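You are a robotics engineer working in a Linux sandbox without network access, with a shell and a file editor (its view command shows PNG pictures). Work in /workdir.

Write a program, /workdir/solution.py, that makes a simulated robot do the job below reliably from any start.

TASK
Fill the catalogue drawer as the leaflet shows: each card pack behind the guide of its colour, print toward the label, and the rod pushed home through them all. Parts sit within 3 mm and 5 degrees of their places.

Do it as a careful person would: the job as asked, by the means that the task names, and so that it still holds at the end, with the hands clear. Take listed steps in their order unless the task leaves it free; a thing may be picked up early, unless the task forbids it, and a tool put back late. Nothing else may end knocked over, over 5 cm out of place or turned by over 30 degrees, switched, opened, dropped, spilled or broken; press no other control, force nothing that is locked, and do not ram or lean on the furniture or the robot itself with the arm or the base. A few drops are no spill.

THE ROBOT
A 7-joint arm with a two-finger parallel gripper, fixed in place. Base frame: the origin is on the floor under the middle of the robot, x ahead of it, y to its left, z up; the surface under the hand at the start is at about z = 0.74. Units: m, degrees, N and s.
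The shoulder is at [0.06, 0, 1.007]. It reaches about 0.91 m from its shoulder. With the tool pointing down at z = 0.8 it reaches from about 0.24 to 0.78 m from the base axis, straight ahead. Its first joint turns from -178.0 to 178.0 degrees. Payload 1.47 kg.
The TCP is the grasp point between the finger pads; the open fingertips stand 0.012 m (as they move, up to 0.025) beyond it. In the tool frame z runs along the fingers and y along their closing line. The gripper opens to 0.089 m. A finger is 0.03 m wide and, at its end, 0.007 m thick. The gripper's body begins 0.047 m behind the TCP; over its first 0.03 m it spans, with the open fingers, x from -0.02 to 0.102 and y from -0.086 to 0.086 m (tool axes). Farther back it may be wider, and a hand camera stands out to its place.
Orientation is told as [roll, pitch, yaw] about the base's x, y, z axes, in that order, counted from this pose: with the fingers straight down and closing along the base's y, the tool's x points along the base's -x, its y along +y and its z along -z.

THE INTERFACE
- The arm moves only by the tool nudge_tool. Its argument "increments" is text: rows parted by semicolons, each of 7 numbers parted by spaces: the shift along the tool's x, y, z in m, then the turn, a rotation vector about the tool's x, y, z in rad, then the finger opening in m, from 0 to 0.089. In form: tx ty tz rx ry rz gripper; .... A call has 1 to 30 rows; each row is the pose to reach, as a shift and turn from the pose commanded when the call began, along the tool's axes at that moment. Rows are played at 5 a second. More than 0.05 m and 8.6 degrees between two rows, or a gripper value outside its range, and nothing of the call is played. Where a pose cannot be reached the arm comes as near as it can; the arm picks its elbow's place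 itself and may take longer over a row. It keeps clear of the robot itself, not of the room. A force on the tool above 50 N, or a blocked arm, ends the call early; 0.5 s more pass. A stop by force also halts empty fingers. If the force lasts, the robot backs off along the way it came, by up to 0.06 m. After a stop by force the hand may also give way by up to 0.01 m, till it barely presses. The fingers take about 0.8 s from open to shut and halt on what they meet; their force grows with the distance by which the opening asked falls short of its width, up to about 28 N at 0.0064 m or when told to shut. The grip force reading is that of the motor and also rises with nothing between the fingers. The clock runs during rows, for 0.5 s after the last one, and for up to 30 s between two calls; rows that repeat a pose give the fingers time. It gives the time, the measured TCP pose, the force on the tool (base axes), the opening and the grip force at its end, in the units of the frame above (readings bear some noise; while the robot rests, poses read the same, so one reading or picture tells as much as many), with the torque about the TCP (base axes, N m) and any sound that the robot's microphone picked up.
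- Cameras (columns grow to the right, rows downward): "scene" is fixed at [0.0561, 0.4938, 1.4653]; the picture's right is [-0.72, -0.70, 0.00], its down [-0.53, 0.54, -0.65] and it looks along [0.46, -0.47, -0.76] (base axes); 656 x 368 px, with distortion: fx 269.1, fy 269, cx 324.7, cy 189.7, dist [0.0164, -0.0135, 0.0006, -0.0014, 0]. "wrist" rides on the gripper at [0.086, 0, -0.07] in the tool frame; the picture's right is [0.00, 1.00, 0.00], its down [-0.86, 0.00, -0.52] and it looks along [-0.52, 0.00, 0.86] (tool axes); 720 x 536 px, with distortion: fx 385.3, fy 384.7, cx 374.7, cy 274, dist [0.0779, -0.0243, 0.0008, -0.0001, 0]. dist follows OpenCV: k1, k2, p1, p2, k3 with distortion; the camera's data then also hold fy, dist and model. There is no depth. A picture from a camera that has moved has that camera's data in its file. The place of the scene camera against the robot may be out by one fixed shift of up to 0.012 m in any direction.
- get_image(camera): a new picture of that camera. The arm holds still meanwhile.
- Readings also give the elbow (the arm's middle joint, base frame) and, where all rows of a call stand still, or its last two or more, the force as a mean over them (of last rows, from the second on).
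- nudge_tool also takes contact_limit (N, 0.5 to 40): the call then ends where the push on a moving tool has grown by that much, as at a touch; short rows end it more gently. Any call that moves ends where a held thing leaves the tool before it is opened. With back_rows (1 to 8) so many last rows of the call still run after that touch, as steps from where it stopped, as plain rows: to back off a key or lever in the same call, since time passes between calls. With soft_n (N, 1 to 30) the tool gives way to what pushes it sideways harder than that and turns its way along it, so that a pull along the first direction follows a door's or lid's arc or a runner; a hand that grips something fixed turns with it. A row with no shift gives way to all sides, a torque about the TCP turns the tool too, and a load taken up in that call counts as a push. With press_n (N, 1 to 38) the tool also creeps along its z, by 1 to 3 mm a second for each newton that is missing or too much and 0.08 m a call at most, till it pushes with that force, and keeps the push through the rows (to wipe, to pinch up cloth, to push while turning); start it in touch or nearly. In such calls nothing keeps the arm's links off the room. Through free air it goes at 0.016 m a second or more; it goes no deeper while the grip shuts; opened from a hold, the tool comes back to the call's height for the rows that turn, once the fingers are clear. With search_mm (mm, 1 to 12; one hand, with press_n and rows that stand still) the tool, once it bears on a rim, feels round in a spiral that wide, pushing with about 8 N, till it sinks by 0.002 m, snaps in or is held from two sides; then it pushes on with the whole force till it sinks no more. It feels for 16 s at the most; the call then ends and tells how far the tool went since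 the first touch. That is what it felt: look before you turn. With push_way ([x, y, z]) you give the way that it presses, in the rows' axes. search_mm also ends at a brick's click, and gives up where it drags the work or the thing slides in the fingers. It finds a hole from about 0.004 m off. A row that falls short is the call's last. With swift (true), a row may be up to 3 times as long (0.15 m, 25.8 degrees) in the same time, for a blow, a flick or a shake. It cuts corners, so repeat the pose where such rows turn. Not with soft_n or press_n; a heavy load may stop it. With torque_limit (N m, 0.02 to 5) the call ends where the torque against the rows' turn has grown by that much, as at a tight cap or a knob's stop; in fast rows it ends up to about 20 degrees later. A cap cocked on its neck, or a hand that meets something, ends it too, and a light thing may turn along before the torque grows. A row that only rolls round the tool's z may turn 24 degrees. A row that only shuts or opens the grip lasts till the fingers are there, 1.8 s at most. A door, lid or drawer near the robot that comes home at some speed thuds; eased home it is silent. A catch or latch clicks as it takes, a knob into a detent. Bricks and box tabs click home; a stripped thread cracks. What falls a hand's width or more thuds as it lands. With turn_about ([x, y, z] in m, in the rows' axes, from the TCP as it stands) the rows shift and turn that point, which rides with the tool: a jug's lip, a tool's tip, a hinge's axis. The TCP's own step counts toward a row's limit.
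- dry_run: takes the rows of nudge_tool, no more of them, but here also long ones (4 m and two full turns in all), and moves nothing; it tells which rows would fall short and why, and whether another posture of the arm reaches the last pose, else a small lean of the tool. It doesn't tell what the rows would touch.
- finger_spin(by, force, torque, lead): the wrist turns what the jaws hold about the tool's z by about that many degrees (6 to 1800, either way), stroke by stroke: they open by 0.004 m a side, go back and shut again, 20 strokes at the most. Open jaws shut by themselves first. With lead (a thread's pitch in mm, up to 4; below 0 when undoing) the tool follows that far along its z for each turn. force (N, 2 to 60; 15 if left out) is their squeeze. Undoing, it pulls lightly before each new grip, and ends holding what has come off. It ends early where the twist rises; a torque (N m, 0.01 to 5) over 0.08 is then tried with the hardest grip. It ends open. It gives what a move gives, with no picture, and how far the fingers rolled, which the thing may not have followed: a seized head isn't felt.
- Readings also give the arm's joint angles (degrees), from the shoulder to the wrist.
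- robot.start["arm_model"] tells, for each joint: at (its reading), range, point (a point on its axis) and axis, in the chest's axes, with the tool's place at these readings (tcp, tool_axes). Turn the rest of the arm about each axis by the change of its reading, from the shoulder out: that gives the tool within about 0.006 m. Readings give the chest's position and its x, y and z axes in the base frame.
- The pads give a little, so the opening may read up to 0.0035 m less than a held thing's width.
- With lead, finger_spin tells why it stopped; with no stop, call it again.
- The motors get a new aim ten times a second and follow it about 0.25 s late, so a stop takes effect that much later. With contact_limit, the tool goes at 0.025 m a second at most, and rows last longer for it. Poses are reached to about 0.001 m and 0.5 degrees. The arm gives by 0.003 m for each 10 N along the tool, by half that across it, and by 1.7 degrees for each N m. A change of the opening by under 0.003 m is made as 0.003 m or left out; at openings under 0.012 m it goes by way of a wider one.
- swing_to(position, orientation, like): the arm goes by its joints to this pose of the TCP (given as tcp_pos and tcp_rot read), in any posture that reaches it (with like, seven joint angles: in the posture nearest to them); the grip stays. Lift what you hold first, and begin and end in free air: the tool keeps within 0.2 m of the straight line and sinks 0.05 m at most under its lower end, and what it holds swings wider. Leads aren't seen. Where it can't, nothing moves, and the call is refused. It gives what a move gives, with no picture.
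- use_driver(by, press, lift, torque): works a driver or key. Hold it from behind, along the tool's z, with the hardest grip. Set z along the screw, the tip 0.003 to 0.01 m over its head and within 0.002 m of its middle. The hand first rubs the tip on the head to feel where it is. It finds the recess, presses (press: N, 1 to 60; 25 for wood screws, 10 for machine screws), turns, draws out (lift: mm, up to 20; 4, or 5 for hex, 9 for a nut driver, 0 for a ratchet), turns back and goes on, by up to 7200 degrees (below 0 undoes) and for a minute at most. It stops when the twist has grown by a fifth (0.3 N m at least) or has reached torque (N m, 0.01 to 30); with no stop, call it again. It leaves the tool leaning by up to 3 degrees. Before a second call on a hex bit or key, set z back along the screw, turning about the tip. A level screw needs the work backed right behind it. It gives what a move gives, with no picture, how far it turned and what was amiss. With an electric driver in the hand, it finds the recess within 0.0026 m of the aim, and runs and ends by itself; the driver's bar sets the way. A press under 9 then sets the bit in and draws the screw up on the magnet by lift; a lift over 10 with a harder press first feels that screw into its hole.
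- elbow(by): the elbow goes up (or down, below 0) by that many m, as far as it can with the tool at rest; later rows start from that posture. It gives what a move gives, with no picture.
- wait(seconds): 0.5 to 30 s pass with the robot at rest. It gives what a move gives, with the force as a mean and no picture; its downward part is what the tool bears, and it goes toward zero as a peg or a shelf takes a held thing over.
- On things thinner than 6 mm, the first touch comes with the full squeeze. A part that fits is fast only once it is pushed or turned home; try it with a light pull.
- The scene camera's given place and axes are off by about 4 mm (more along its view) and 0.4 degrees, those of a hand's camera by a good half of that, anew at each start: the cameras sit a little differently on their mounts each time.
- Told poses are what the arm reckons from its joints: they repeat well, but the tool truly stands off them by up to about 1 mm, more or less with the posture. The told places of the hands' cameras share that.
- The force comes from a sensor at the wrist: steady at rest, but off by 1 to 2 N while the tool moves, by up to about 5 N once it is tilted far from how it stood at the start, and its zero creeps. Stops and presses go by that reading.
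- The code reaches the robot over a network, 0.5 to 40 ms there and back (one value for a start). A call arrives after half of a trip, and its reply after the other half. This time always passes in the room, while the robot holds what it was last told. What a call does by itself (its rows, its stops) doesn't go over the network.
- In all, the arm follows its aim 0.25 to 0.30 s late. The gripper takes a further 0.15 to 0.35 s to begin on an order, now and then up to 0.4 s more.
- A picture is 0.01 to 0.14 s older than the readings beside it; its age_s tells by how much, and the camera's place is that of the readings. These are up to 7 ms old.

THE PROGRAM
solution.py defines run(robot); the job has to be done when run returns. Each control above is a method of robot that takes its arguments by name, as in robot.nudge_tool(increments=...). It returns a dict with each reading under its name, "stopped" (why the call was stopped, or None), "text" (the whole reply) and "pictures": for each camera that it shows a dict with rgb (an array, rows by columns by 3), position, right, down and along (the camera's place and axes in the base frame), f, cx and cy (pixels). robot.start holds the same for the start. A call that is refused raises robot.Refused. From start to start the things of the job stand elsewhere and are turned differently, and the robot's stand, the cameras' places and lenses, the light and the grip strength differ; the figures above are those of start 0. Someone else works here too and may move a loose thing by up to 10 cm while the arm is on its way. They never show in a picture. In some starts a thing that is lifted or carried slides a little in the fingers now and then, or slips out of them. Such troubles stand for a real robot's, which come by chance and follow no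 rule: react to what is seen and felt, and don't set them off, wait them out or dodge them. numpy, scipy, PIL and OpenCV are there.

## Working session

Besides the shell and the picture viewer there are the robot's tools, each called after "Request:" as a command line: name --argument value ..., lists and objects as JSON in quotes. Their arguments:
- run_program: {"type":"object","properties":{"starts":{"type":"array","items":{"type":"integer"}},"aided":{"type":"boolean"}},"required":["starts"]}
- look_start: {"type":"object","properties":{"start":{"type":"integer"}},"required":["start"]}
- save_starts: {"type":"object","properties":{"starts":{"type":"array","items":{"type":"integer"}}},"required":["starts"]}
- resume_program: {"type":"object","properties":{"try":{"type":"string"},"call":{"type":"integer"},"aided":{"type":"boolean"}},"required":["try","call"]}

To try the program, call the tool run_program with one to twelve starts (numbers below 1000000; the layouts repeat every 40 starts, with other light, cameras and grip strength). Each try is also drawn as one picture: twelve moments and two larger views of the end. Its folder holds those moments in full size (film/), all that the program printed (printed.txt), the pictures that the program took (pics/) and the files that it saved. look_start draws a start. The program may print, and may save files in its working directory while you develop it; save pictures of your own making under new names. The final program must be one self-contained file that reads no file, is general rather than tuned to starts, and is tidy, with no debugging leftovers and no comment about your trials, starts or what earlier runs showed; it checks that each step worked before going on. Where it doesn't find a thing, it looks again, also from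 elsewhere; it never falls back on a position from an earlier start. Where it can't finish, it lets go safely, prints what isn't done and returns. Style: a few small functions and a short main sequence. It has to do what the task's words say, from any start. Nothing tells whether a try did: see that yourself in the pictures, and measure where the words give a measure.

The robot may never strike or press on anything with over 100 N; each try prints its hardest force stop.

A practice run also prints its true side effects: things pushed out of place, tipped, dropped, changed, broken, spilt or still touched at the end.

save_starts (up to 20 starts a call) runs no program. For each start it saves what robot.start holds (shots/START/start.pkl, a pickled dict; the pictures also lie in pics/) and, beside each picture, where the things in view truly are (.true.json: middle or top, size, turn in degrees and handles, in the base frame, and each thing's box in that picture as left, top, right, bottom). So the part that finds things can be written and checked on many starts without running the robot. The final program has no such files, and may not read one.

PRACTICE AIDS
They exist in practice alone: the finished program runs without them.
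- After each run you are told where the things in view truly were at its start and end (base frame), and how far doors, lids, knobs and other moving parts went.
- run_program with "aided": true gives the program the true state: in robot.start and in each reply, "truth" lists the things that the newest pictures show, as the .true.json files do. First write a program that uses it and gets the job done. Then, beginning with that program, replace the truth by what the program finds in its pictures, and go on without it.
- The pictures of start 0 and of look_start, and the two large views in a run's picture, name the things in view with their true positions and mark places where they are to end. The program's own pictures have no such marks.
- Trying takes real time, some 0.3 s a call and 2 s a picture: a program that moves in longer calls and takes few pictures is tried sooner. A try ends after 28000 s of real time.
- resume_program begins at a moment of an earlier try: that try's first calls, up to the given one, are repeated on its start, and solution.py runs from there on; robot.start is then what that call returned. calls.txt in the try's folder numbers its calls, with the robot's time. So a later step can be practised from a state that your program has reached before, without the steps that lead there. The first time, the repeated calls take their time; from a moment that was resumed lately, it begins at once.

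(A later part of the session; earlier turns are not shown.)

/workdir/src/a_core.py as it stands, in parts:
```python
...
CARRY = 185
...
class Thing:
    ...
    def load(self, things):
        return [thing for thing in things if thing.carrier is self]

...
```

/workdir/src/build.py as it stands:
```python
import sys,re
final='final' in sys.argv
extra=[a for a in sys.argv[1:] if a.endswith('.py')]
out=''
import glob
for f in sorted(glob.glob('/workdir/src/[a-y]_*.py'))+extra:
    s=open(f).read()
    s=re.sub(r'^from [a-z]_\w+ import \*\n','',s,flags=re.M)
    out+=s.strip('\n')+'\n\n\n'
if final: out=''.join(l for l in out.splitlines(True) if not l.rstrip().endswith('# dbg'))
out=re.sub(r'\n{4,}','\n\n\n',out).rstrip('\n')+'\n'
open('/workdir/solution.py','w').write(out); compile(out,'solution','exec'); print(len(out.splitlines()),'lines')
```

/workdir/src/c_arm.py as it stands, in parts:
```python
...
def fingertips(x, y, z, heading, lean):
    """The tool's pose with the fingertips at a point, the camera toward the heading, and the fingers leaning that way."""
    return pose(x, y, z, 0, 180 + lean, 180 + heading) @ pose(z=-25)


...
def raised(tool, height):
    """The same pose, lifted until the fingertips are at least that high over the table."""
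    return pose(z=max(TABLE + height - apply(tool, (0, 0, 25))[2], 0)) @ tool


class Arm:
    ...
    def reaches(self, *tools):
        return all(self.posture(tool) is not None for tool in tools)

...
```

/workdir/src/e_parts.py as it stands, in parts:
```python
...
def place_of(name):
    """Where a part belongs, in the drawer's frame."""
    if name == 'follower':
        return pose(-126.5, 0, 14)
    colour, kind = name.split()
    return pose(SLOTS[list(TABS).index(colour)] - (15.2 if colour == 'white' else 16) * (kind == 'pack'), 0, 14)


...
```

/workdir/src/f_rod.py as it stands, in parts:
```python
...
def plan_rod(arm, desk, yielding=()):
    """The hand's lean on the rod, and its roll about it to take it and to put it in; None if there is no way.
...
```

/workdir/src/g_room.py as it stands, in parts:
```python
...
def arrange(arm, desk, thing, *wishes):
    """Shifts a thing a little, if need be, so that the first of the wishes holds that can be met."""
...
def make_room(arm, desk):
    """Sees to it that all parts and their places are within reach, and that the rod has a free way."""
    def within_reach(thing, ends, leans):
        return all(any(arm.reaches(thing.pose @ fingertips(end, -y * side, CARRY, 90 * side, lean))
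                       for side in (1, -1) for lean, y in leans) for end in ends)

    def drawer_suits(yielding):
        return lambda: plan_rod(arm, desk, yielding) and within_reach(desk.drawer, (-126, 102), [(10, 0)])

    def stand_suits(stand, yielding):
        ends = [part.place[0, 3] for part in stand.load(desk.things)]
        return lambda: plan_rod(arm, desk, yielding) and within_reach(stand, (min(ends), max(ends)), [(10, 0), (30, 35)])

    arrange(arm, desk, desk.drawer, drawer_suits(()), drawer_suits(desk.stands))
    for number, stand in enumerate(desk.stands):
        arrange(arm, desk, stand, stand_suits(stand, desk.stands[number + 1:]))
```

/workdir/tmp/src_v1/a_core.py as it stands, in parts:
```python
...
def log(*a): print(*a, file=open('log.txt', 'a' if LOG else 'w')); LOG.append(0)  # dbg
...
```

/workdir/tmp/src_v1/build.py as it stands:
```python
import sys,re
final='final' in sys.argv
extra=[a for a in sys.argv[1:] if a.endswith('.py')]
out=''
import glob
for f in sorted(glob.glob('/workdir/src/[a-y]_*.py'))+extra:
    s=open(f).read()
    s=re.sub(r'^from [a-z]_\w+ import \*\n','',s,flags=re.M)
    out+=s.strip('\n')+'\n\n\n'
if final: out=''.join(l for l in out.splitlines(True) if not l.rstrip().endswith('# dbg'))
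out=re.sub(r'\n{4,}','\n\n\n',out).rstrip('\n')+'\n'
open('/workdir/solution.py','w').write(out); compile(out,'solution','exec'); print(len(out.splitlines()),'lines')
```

```bash
cd /workdir; python - <<'EOF'
p='/workdir/src/g_room.py'; s=open(p).read()
a=s.index("    def within_reach"); b=s.index("    arrange(arm, desk, desk.drawer")
s=s[:a]+'''    def within_reach(places, lean):
        grips = [fingertips(0, -lean * side, 50, 90 * side, lean) for side in (1, -1)]
        return any(arm.reaches(*(raised(place @ grip, CARRY) for place in places)) for grip in grips)

    def drawer_suits(yielding):
        return lambda: plan_rod(arm, desk, yielding) and all(
            within_reach([desk.drawer.pose @ place_of(name)], 10) for name in ('follower', 'red guide'))

    def stand_suits(stand, yielding):
        return lambda: plan_rod(arm, desk, yielding) and all(
            any(within_reach([part.pose, desk.drawer.pose @ place_of(part.name)], lean) for lean in (10, 0, 20, 30))
            for part in stand.load(desk.things))

'''+s[b:]
open(p,'w').write(s)
EOF
cd tmp; (python lay.py $(seq 0 19) > l1.txt 2>&1 &  python lay.py $(seq 20 39) > l2.txt 2>&1; wait); cat l1.txt l2.txt | grep -v "lift 18\|lift 21"; grep "guide\|pack\|no " l1.txt l2.txt
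```

```text
2 ('drawer', 0, -10, -18, 10) (0, 0, 0) 0.4  lean 20 lift 37
7 ('drawer', 0, 0, 14, 5) (0, 0, 15) 0.3  lean 20 lift 29
10 (0, 0, 0) 0.1  lean 20 lift 22
14 ('drawer', -10, 10, -6, 7) (20, 0, 15) 6.4  lean 20 lift 22
15 ('drawer', 0, 0, 24, 10) (0, 0, 0) 0.4  lean 30 lift 24
16 ('drawer', 0, 0, -14, 9) ('guide ', 0, 0, -6, 20) (20, 0, 15) 11.7  lean 30 lift 22
32 ('drawer', 0, 0, 20, 10) (0, 0, 30) 0.5  lean 15 lift 22
33 (0, 0, 15) 0.1  lean 20 lift 23
37 (0, 0, 15) 0.2  lean 20 lift 23
38 (0, 0, 15) 0.2  lean 20 lift 37
l1.txt:11 ('drawer', 0, 0, 12, 10) ('guide ', -10, -10, -16, 14) (0, 0, 30) 23.6  lean 40 lift 18
l1.txt:16 ('drawer', 0, 0, -14, 9) ('guide ', 0, 0, -6, 20) (20, 0, 15) 11.7  lean 30 lift 22
l1.txt:18 ('drawer', -10, 0, -26, 10) ('guide ', 0, 0, -18, 18) (20, 15, -15) 24.5  lean 15 lift 21
l2.txt:26 ('drawer', -20, 10, 4, 7) ('guide ', 20, -30, -2, 7) (20, 0, 15) 20.7  lean 10 lift 21
l2.txt:29 ('pack s', -10, 30, 0, 15) (0, 0, 0) 1.3  lean 0 lift 18
```

```bash
cd /workdir/src; python build.py; cat > ../tmp/sum.sh <<'EOF'
#!/bin/bash
# short summary of the logs of a batch
for d in /workdir/runs/$1_start*; do echo "== ${d##*start}: $(tail -n 1 $d/printed.txt | cut -c1-80)"; grep -h "CAUGHT\|DROPPED\|PRESSED\|AGAIN\|^drag\|rod in\|pushed\|swing\|None\|LOCATED\|REGRASP" $d/log.txt | cut -c1-${2:-110} | head -${3:-14}; done
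EOF
chmod +x ../tmp/sum.sh
```

```text
1149 lines
```

Request:
run_program --starts '[131,138,146,149,122,158,159,136,126,134]'

```text
start 131: the program ran to its end; ended at 360 s after 133 calls; force stops 0; side effects: none; picture: runs/020_start131/film.png
truly, at the start (base frame, m): catalogue drawer middle [0.566, -0.162, 0.787], turned -88.0 degrees; guide card middle [0.535, -0.518, 0.793], turned -71.0 degrees; card pack middle [0.623, 0.201, 0.783], turned -78.0 degrees; guide card middle [0.571, -0.62, 0.793], turned -71.0 degrees; card pack middle [0.381, 0.256, 0.783], turned -87.0 degrees; guide card middle [0.5, -0.416, 0.793], turned -71.0 degrees; card pack middle [0.391, 0.088, 0.783], turned -87.0 degrees; guide card middle [0.547, -0.552, 0.793], turned -71.0 degrees; card pack middle [0.635, 0.146, 0.783], turned -78.0 degrees; guide card middle [0.512, -0.45, 0.793], turned -71.0 degrees; card pack middle [0.387, 0.144, 0.783], turned -87.0 degrees; guide card middle [0.559, -0.586, 0.793], turned -71.0 degrees; card pack middle [0.612, 0.256, 0.783], turned -78.0 degrees; guide card middle [0.523, -0.484, 0.793], turned -71.0 degrees; card pack middle [0.384, 0.2, 0.783], turned -87.0 degrees; follower block middle [0.646, 0.091, 0.785], turned -78.0 degrees
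truly, at the end (base frame, m): catalogue drawer middle [0.567, -0.162, 0.787], turned -76.0 degrees; guide card middle [0.528, -0.514, 0.793], turned -85.0 degrees; card pack middle [0.623, 0.201, 0.783], turned -78.0 degrees; guide card middle [0.537, -0.621, 0.793], turned -85.0 degrees; card pack middle [0.381, 0.256, 0.783], turned -87.0 degrees; guide card middle [0.517, -0.406, 0.793], turned -86.0 degrees; card pack middle [0.391, 0.088, 0.783], turned -87.0 degrees; guide card middle [0.531, -0.549, 0.793], turned -85.0 degrees; card pack middle [0.635, 0.146, 0.783], turned -78.0 degrees; guide card middle [0.521, -0.444, 0.793], turned -85.0 degrees; card pack middle [0.387, 0.144, 0.783], turned -87.0 degrees; guide card middle [0.534, -0.585, 0.793], turned -85.0 degrees; card pack middle [0.612, 0.256, 0.783], turned -78.0 degrees; guide card middle [0.524, -0.478, 0.793], turned -85.0 degrees; card pack middle [0.384, 0.2, 0.783], turned -87.0 degrees; follower block middle [0.646, 0.091, 0.785], turned -78.0 degrees
Not done: there is no good place for the guide stand

start 138: the program ran to its end; ended at 360 s after 132 calls; force stops 0; side effects: none; picture: runs/020_start138/film.png
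truly, at the start (base frame, m): catalogue drawer middle [0.624, -0.064, 0.787], turned 79.0 degrees; guide card middle [0.564, -0.443, 0.793], turned -81.0 degrees; card pack middle [0.686, 0.267, 0.783], turned -98.0 degrees; guide card middle [0.58, -0.55, 0.793], turned -81.0 degrees; card pack middle [0.425, 0.323, 0.783], turned -91.0 degrees; guide card middle [0.548, -0.336, 0.793], turned -81.0 degrees; card pack middle [0.422, 0.155, 0.783], turned -91.0 degrees; guide card middle [0.569, -0.479, 0.793], turned -81.0 degrees; card pack middle [0.678, 0.211, 0.783], turned -98.0 degrees; guide card middle [0.553, -0.372, 0.793], turned -81.0 degrees; card pack middle [0.423, 0.211, 0.783], turned -91.0 degrees; guide card middle [0.574, -0.514, 0.793], turned -81.0 degrees; card pack middle [0.694, 0.322, 0.783], turned -98.0 degrees; guide card middle [0.558, -0.408, 0.793], turned -81.0 degrees; card pack middle [0.424, 0.267, 0.783], turned -91.0 degrees; follower block middle [0.67, 0.156, 0.785], turned -98.0 degrees
truly, at the end (base frame, m): catalogue drawer middle [0.615, -0.063, 0.787], turned 103.0 degrees; guide card middle [0.535, -0.42, 0.793], turned -102.0 degrees; card pack middle [0.686, 0.267, 0.783], turned -98.0 degrees; guide card middle [0.513, -0.526, 0.793], turned -102.0 degrees; card pack middle [0.425, 0.323, 0.783], turned -91.0 degrees; guide card middle [0.555, -0.313, 0.793], turned -102.0 degrees; guide card middle [0.528, -0.455, 0.793], turned -102.0 degrees; guide card middle [0.548, -0.351, 0.793], turned -102.0 degrees; card pack middle [0.423, 0.211, 0.783], turned -91.0 degrees; guide card middle [0.52, -0.49, 0.793], turned -102.0 degrees; card pack middle [0.694, 0.322, 0.783], turned -98.0 degrees; guide card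 middle [0.541, -0.384, 0.793], turned -102.0 degrees; card pack middle [0.424, 0.267, 0.783], turned -91.0 degrees; card rod middle [0.419, -0.11, 0.77], turned -93.0 degrees; guide stand middle [0.534, -0.419, 0.753], turned -102.0 degrees; rod rest middle [0.418, -0.116, 0.757], turned -93.0 degrees
Not done: there is no good place for the guide stand

start 146: the program ran to its end; ended at 636 s after 368 calls; force stops 0; side effects: none; picture: runs/020_start146/film.png
truly, at the start (base frame, m): catalogue drawer middle [0.684, -0.123, 0.787], turned -88.0 degrees; guide card middle [0.602, -0.463, 0.793], turned -125.0 degrees; card pack middle [0.651, 0.24, 0.783], turned -82.0 degrees; guide card middle [0.54, -0.551, 0.793], turned -125.0 degrees; card pack middle [0.472, 0.315, 0.783], turned -90.0 degrees; guide card middle [0.663, -0.374, 0.793], turned -125.0 degrees; card pack middle [0.474, 0.147, 0.783], turned -90.0 degrees; guide card middle [0.581, -0.492, 0.793], turned -125.0 degrees; card pack middle [0.659, 0.184, 0.783], turned -82.0 degrees; guide card middle [0.643, -0.403, 0.793], turned -125.0 degrees; card pack middle [0.473, 0.203, 0.783], turned -90.0 degrees; guide card middle [0.561, -0.522, 0.793], turned -125.0 degrees; card pack middle [0.643, 0.295, 0.783], turned -82.0 degrees; guide card middle [0.622, -0.433, 0.793], turned -125.0 degrees; card pack middle [0.473, 0.259, 0.783], turned -90.0 degrees; follower block middle [0.667, 0.129, 0.785], turned -82.0 degrees
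truly, at the end (base frame, m): catalogue drawer middle [0.694, -0.103, 0.787], turned -85.0 degrees; guide card middle [0.704, -0.204, 0.801], turned -85.0 degrees; card pack middle [0.703, -0.187, 0.791], turned -85.0 degrees; guide card middle [0.701, -0.172, 0.801], turned -84.0 degrees; card pack middle [0.698, -0.155, 0.791], turned -85.0 degrees; guide card middle [0.697, -0.14, 0.801], turned -84.0 degrees; card pack middle [0.696, -0.123, 0.791], turned -85.0 degrees; guide card middle [0.695, -0.109, 0.801], turned -85.0 degrees; card pack middle [0.693, -0.091, 0.791], turned -85.0 degrees; guide card middle [0.691, -0.076, 0.801], turned -84.0 degrees; card pack middle [0.689, -0.06, 0.791], turned -84.0 degrees; guide card middle [0.688, -0.045, 0.801], turned -84.0 degrees; card pack middle [0.687, -0.029, 0.791], turned -84.0 degrees; guide card middle [0.685, -0.013, 0.801], turned -85.0 degrees; card pack middle [0.684, 0.002, 0.791], turned -84.0 degrees; follower block middle [0.682, 0.023, 0.793], turned -84.0 degrees
Not done: the rod has no free way in

start 149: the program ran to its end; ended at 716 s after 385 calls; force stops 0; side effects: none; picture: runs/020_start149/film.png
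truly, at the start (base frame, m): catalogue drawer middle [0.478, 0.0, 0.787], turned 91.0 degrees; guide card middle [0.464, -0.34, 0.793], turned -92.0 degrees; card pack middle [0.565, 0.335, 0.783], turned -101.0 degrees; guide card middle [0.461, -0.448, 0.793], turned -92.0 degrees; card pack middle [0.345, 0.42, 0.783], turned -89.0 degrees; guide card middle [0.467, -0.232, 0.793], turned -92.0 degrees; card pack middle [0.348, 0.252, 0.783], turned -89.0 degrees; guide card middle [0.463, -0.376, 0.793], turned -92.0 degrees; card pack middle [0.554, 0.281, 0.783], turned -101.0 degrees; guide card middle [0.466, -0.268, 0.793], turned -92.0 degrees; card pack middle [0.347, 0.308, 0.783], turned -89.0 degrees; guide card middle [0.462, -0.412, 0.793], turned -92.0 degrees; card pack middle [0.576, 0.39, 0.783], turned -101.0 degrees; guide card middle [0.465, -0.304, 0.793], turned -92.0 degrees; card pack middle [0.346, 0.364, 0.783], turned -89.0 degrees; follower block middle [0.543, 0.226, 0.785], turned -101.0 degrees
truly, at the end (base frame, m): catalogue drawer middle [0.478, 0.0, 0.787], turned 91.0 degrees; guide card middle [0.475, 0.101, 0.801], turned 91.0 degrees; card pack middle [0.475, 0.086, 0.791], turned 92.0 degrees; guide card middle [0.476, 0.07, 0.801], turned 91.0 degrees; card pack middle [0.477, 0.053, 0.791], turned 91.0 degrees; guide card middle [0.476, 0.037, 0.801], turned 91.0 degrees; card pack middle [0.477, 0.021, 0.791], turned 91.0 degrees; guide card middle [0.477, 0.006, 0.801], turned 91.0 degrees; card pack middle [0.477, -0.01, 0.791], turned 91.0 degrees; guide card middle [0.478, -0.027, 0.801], turned 91.0 degrees; card pack middle [0.479, -0.042, 0.791], turned 91.0 degrees; guide card middle [0.478, -0.059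, 0.801], turned 91.0 degrees; card pack middle [0.479, -0.074, 0.791], turned 92.0 degrees; guide card middle [0.479, -0.09, 0.801], turned 91.0 degrees; card pack middle [0.48, -0.105, 0.791], turned 91.0 degrees; follower block middle [0.479, -0.126, 0.793], turned 92.0 degrees
Done.

start 122: the program ran to its end; ended at 259 s after 155 calls; force stops 0; side effects: none; picture: runs/020_start122/film.png
truly, at the start (base frame, m): catalogue drawer middle [0.605, 0.014, 0.787], turned -105.0 degrees; guide card middle [0.553, -0.376, 0.793], turned -67.0 degrees; card pack middle [0.671, 0.374, 0.783], turned -105.0 degrees; guide card middle [0.595, -0.476, 0.793], turned -67.0 degrees; card pack middle [0.43, 0.447, 0.783], turned -83.0 degrees; guide card middle [0.511, -0.277, 0.793], turned -67.0 degrees; card pack middle [0.449, 0.28, 0.783], turned -83.0 degrees; guide card middle [0.567, -0.41, 0.793], turned -67.0 degrees; card pack middle [0.656, 0.32, 0.783], turned -105.0 degrees; guide card middle [0.525, -0.31, 0.793], turned -67.0 degrees; card pack middle [0.443, 0.335, 0.783], turned -83.0 degrees; guide card middle [0.581, -0.443, 0.793], turned -67.0 degrees; card pack middle [0.686, 0.428, 0.783], turned -105.0 degrees; guide card middle [0.539, -0.343, 0.793], turned -67.0 degrees; card pack middle [0.437, 0.391, 0.783], turned -83.0 degrees; follower block middle [0.642, 0.266, 0.785], turned -105.0 degrees
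truly, at the end (base frame, m): catalogue drawer middle [0.605, 0.015, 0.787], turned -126.0 degrees; guide card middle [0.553, -0.376, 0.793], turned -67.0 degrees; card pack middle [0.671, 0.374, 0.783], turned -105.0 degrees; guide card middle [0.595, -0.476, 0.793], turned -67.0 degrees; card pack middle [0.429, 0.458, 0.785], turned -83.0 degrees; guide card middle [0.511, -0.277, 0.793], turned -67.0 degrees; card pack middle [0.449, 0.28, 0.783], turned -83.0 degrees; guide card middle [0.567, -0.409, 0.793], turned -67.0 degrees; card pack middle [0.656, 0.32, 0.783], turned -105.0 degrees; guide card middle [0.525, -0.31, 0.793], turned -67.0 degrees; card pack middle [0.443, 0.336, 0.783], turned -83.0 degrees; guide card middle [0.581, -0.442, 0.793], turned -67.0 degrees; card pack middle [0.686, 0.428, 0.783], turned -105.0 degrees; guide card middle [0.658, 0.088, 0.801], turned -125.0 degrees; card pack middle [0.46, 0.4, 0.77], turned 148.0 degrees; follower block middle [0.679, 0.118, 0.793], turned -126.0 degrees
Not done: the white pack is not in its stand

start 158: the program ran to its end; ended at 350 s after 214 calls; force stops 0; side effects: none; picture: runs/020_start158/film.png
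truly, at the start (base frame, m): catalogue drawer middle [0.68, 0.012, 0.787], turned -83.0 degrees; guide card middle [0.529, -0.379, 0.793], turned -88.0 degrees; card pack middle [0.73, 0.349, 0.783], turned -89.0 degrees; guide card middle [0.533, -0.487, 0.793], turned -88.0 degrees; card pack middle [0.496, 0.351, 0.783], turned -93.0 degrees; guide card middle [0.524, -0.271, 0.793], turned -88.0 degrees; card pack middle [0.487, 0.183, 0.783], turned -93.0 degrees; guide card middle [0.53, -0.415, 0.793], turned -88.0 degrees; card pack middle [0.731, 0.293, 0.783], turned -89.0 degrees; guide card middle [0.526, -0.307, 0.793], turned -88.0 degrees; card pack middle [0.49, 0.239, 0.783], turned -93.0 degrees; guide card middle [0.531, -0.451, 0.793], turned -88.0 degrees; card pack middle [0.729, 0.405, 0.783], turned -89.0 degrees; guide card middle [0.527, -0.343, 0.793], turned -88.0 degrees; card pack middle [0.493, 0.295, 0.783], turned -93.0 degrees; follower block middle [0.732, 0.237, 0.785], turned -89.0 degrees
truly, at the end (base frame, m): catalogue drawer middle [0.68, 0.012, 0.787], turned -83.0 degrees; guide card middle [0.528, -0.378, 0.793], turned -88.0 degrees; card pack middle [0.73, 0.349, 0.783], turned -89.0 degrees; guide card middle [0.532, -0.486, 0.793], turned -88.0 degrees; card pack middle [0.496, 0.351, 0.783], turned -93.0 degrees; guide card middle [0.525, -0.27, 0.793], turned -88.0 degrees; card pack middle [0.487, 0.183, 0.783], turned -93.0 degrees; guide card middle [0.681, 0.007, 0.801], turned -83.0 degrees; card pack middle [0.733, 0.259, 0.77], turned -110.0 degrees; guide card middle [0.678, 0.039, 0.801], turned -83.0 degrees; card pack middle [0.674, 0.054, 0.791], turned -82.0 degrees; guide card middle [0.674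, 0.07, 0.801], turned -83.0 degrees; card pack middle [0.671, 0.087, 0.791], turned -83.0 degrees; guide card middle [0.669, 0.101, 0.801], turned -83.0 degrees; card pack middle [0.667, 0.117, 0.791], turned -83.0 degrees; follower block middle [0.664, 0.138, 0.793], turned -83.0 degrees
Not done: the blue pack is not in its stand

start 159: the program ran to its end; ended at 698 s after 415 calls; force stops 0; side effects: none; picture: runs/020_start159/film.png
truly, at the start (base frame, m): catalogue drawer middle [0.576, -0.043, 0.787], turned -90.0 degrees; guide card middle [0.574, -0.352, 0.793], turned -94.0 degrees; card pack middle [0.642, 0.324, 0.783], turned -82.0 degrees; guide card middle [0.568, -0.46, 0.793], turned -94.0 degrees; card pack middle [0.44, 0.389, 0.783], turned -86.0 degrees; guide card middle [0.581, -0.244, 0.793], turned -94.0 degrees; card pack middle [0.451, 0.221, 0.783], turned -86.0 degrees; guide card middle [0.572, -0.388, 0.793], turned -94.0 degrees; card pack middle [0.65, 0.268, 0.783], turned -82.0 degrees; guide card middle [0.579, -0.28, 0.793], turned -94.0 degrees; card pack middle [0.447, 0.277, 0.783], turned -86.0 degrees; guide card middle [0.57, -0.424, 0.793], turned -94.0 degrees; card pack middle [0.634, 0.379, 0.783], turned -82.0 degrees; guide card middle [0.577, -0.316, 0.793], turned -94.0 degrees; card pack middle [0.443, 0.333, 0.783], turned -86.0 degrees; follower block middle [0.658, 0.213, 0.785], turned -82.0 degrees
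truly, at the end (base frame, m): catalogue drawer middle [0.607, -0.032, 0.787], turned -68.0 degrees; guide card middle [0.645, -0.126, 0.801], turned -68.0 degrees; card pack middle [0.639, -0.112, 0.791], turned -68.0 degrees; guide card middle [0.633, -0.096, 0.801], turned -68.0 degrees; card pack middle [0.626, -0.082, 0.791], turned -69.0 degrees; guide card middle [0.621, -0.067, 0.801], turned -68.0 degrees; card pack middle [0.614, -0.051, 0.791], turned -68.0 degrees; guide card middle [0.61, -0.038, 0.801], turned -68.0 degrees; card pack middle [0.604, -0.023, 0.791], turned -68.0 degrees; guide card middle [0.597, -0.007, 0.801], turned -68.0 degrees; card pack middle [0.59, 0.008, 0.791], turned -68.0 degrees; guide card middle [0.585, 0.023, 0.801], turned -68.0 degrees; card pack middle [0.581, 0.036, 0.791], turned -68.0 degrees; guide card middle [0.573, 0.052, 0.801], turned -68.0 degrees; card pack middle [0.567, 0.067, 0.791], turned -68.0 degrees; follower block middle [0.56, 0.086, 0.793], turned -68.0 degrees
Done.

start 136: the program ran to its end; ended at 237 s after 131 calls; force stops 0; side effects: none; picture: runs/020_start136/film.png
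truly, at the start (base frame, m): catalogue drawer middle [0.678, -0.093, 0.787], turned -65.0 degrees; guide card middle [0.548, -0.42, 0.793], turned -60.0 degrees; card pack middle [0.718, 0.273, 0.783], turned -108.0 degrees; guide card middle [0.602, -0.514, 0.793], turned -60.0 degrees; card pack middle [0.475, 0.297, 0.783], turned -81.0 degrees; guide card middle [0.494, -0.327, 0.793], turned -60.0 degrees; card pack middle [0.501, 0.131, 0.783], turned -81.0 degrees; guide card middle [0.566, -0.452, 0.793], turned -60.0 degrees; card pack middle [0.701, 0.22, 0.783], turned -108.0 degrees; guide card middle [0.512, -0.358, 0.793], turned -60.0 degrees; card pack middle [0.493, 0.186, 0.783], turned -81.0 degrees; guide card middle [0.584, -0.483, 0.793], turned -60.0 degrees; card pack middle [0.735, 0.327, 0.783], turned -108.0 degrees; guide card middle [0.53, -0.389, 0.793], turned -60.0 degrees; card pack middle [0.484, 0.242, 0.783], turned -81.0 degrees; follower block middle [0.683, 0.167, 0.785], turned -108.0 degrees
truly, at the end (base frame, m): catalogue drawer middle [0.677, -0.094, 0.787], turned -79.0 degrees; guide card middle [0.551, -0.42, 0.793], turned -65.0 degrees; card pack middle [0.718, 0.273, 0.783], turned -108.0 degrees; guide card middle [0.597, -0.517, 0.793], turned -65.0 degrees; card pack middle [0.475, 0.297, 0.783], turned -81.0 degrees; guide card middle [0.506, -0.321, 0.793], turned -65.0 degrees; card pack middle [0.501, 0.131, 0.783], turned -81.0 degrees; guide card middle [0.566, -0.452, 0.793], turned -65.0 degrees; card pack middle [0.701, 0.22, 0.783], turned -108.0 degrees; guide card middle [0.521, -0.356, 0.793], turned -65.0 degrees; card pack middle [0.493, 0.186, 0.783], turned -81.0 degrees; guide card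 middle [0.582, -0.485, 0.793], turned -65.0 degrees; card pack middle [0.735, 0.327, 0.783], turned -108.0 degrees; guide card middle [0.535, -0.387, 0.793], turned -65.0 degrees; card pack middle [0.484, 0.242, 0.783], turned -81.0 degrees; follower block middle [0.683, 0.167, 0.785], turned -108.0 degrees
Not done: there is no good place for the guide stand

start 126: the program ran to its end; ended at 127 s after 80 calls; force stops 0; side effects: none; picture: runs/020_start126/film.png
truly, at the start (base frame, m): catalogue drawer middle [0.45, 0.027, 0.787], turned -95.0 degrees; guide card middle [0.424, -0.317, 0.793], turned -72.0 degrees; card pack middle [0.577, 0.379, 0.783], turned -112.0 degrees; guide card middle [0.457, -0.42, 0.793], turned -72.0 degrees; card pack middle [0.282, 0.448, 0.783], turned -85.0 degrees; guide card middle [0.391, -0.214, 0.793], turned -72.0 degrees; card pack middle [0.297, 0.28, 0.783], turned -85.0 degrees; guide card middle [0.435, -0.352, 0.793], turned -72.0 degrees; card pack middle [0.555, 0.327, 0.783], turned -112.0 degrees; guide card middle [0.402, -0.249, 0.793], turned -72.0 degrees; card pack middle [0.292, 0.336, 0.783], turned -85.0 degrees; guide card middle [0.446, -0.386, 0.793], turned -72.0 degrees; card pack middle [0.598, 0.43, 0.783], turned -112.0 degrees; guide card middle [0.413, -0.283, 0.793], turned -72.0 degrees; card pack middle [0.287, 0.392, 0.783], turned -85.0 degrees; follower block middle [0.534, 0.275, 0.785], turned -112.0 degrees
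truly, at the end (base frame, m): catalogue drawer middle [0.453, 0.028, 0.787], turned -75.0 degrees; guide card middle [0.424, -0.317, 0.793], turned -72.0 degrees; card pack middle [0.577, 0.379, 0.783], turned -112.0 degrees; guide card middle [0.457, -0.42, 0.793], turned -72.0 degrees; card pack middle [0.282, 0.448, 0.783], turned -85.0 degrees; guide card middle [0.391, -0.214, 0.793], turned -72.0 degrees; card pack middle [0.297, 0.28, 0.783], turned -85.0 degrees; guide card middle [0.435, -0.352, 0.793], turned -72.0 degrees; card pack middle [0.555, 0.327, 0.783], turned -112.0 degrees; guide card middle [0.402, -0.249, 0.793], turned -72.0 degrees; card pack middle [0.292, 0.336, 0.783], turned -85.0 degrees; guide card middle [0.446, -0.386, 0.793], turned -72.0 degrees; card pack middle [0.598, 0.43, 0.783], turned -112.0 degrees; guide card middle [0.413, -0.283, 0.793], turned -72.0 degrees; card pack middle [0.287, 0.392, 0.783], turned -85.0 degrees; follower block middle [0.534, 0.275, 0.785], turned -112.0 degrees
Not done: the follower is not in its stand

start 134: the program ran to its end; ended at 674 s after 390 calls; force stops 0; side effects: none; picture: runs/020_start134/film.png
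truly, at the start (base frame, m): catalogue drawer middle [0.681, -0.13, 0.787], turned -79.0 degrees; guide card middle [0.588, -0.442, 0.793], turned -98.0 degrees; card pack middle [0.722, 0.217, 0.783], turned -99.0 degrees; guide card middle [0.574, -0.549, 0.793], turned -98.0 degrees; card pack middle [0.48, 0.278, 0.783], turned -83.0 degrees; guide card middle [0.603, -0.335, 0.793], turned -98.0 degrees; card pack middle [0.499, 0.111, 0.783], turned -83.0 degrees; guide card middle [0.584, -0.478, 0.793], turned -98.0 degrees; card pack middle [0.714, 0.161, 0.783], turned -99.0 degrees; guide card middle [0.598, -0.371, 0.793], turned -98.0 degrees; card pack middle [0.492, 0.167, 0.783], turned -83.0 degrees; guide card middle [0.579, -0.514, 0.793], turned -98.0 degrees; card pack middle [0.73, 0.272, 0.783], turned -99.0 degrees; guide card middle [0.593, -0.407, 0.793], turned -98.0 degrees; card pack middle [0.486, 0.223, 0.783], turned -83.0 degrees; follower block middle [0.705, 0.106, 0.785], turned -99.0 degrees
truly, at the end (base frame, m): catalogue drawer middle [0.689, -0.118, 0.787], turned -85.0 degrees; guide card middle [0.699, -0.219, 0.801], turned -85.0 degrees; card pack middle [0.698, -0.203, 0.791], turned -85.0 degrees; guide card middle [0.695, -0.187, 0.801], turned -85.0 degrees; card pack middle [0.693, -0.171, 0.791], turned -85.0 degrees; guide card middle [0.693, -0.155, 0.801], turned -85.0 degrees; card pack middle [0.69, -0.136, 0.791], turned -85.0 degrees; guide card middle [0.69, -0.123, 0.801], turned -85.0 degrees; card pack middle [0.689, -0.104, 0.791], turned -85.0 degrees; guide card middle [0.687, -0.091, 0.801], turned -85.0 degrees; card pack middle [0.685, -0.075, 0.791], turned -85.0 degrees; guide card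 middle [0.685, -0.06, 0.801], turned -85.0 degrees; card pack middle [0.683, -0.043, 0.791], turned -84.0 degrees; guide card middle [0.681, -0.028, 0.801], turned -85.0 degrees; card pack middle [0.681, -0.013, 0.791], turned -84.0 degrees; follower block middle [0.678, 0.007, 0.793], turned -85.0 degrees
Done.
```

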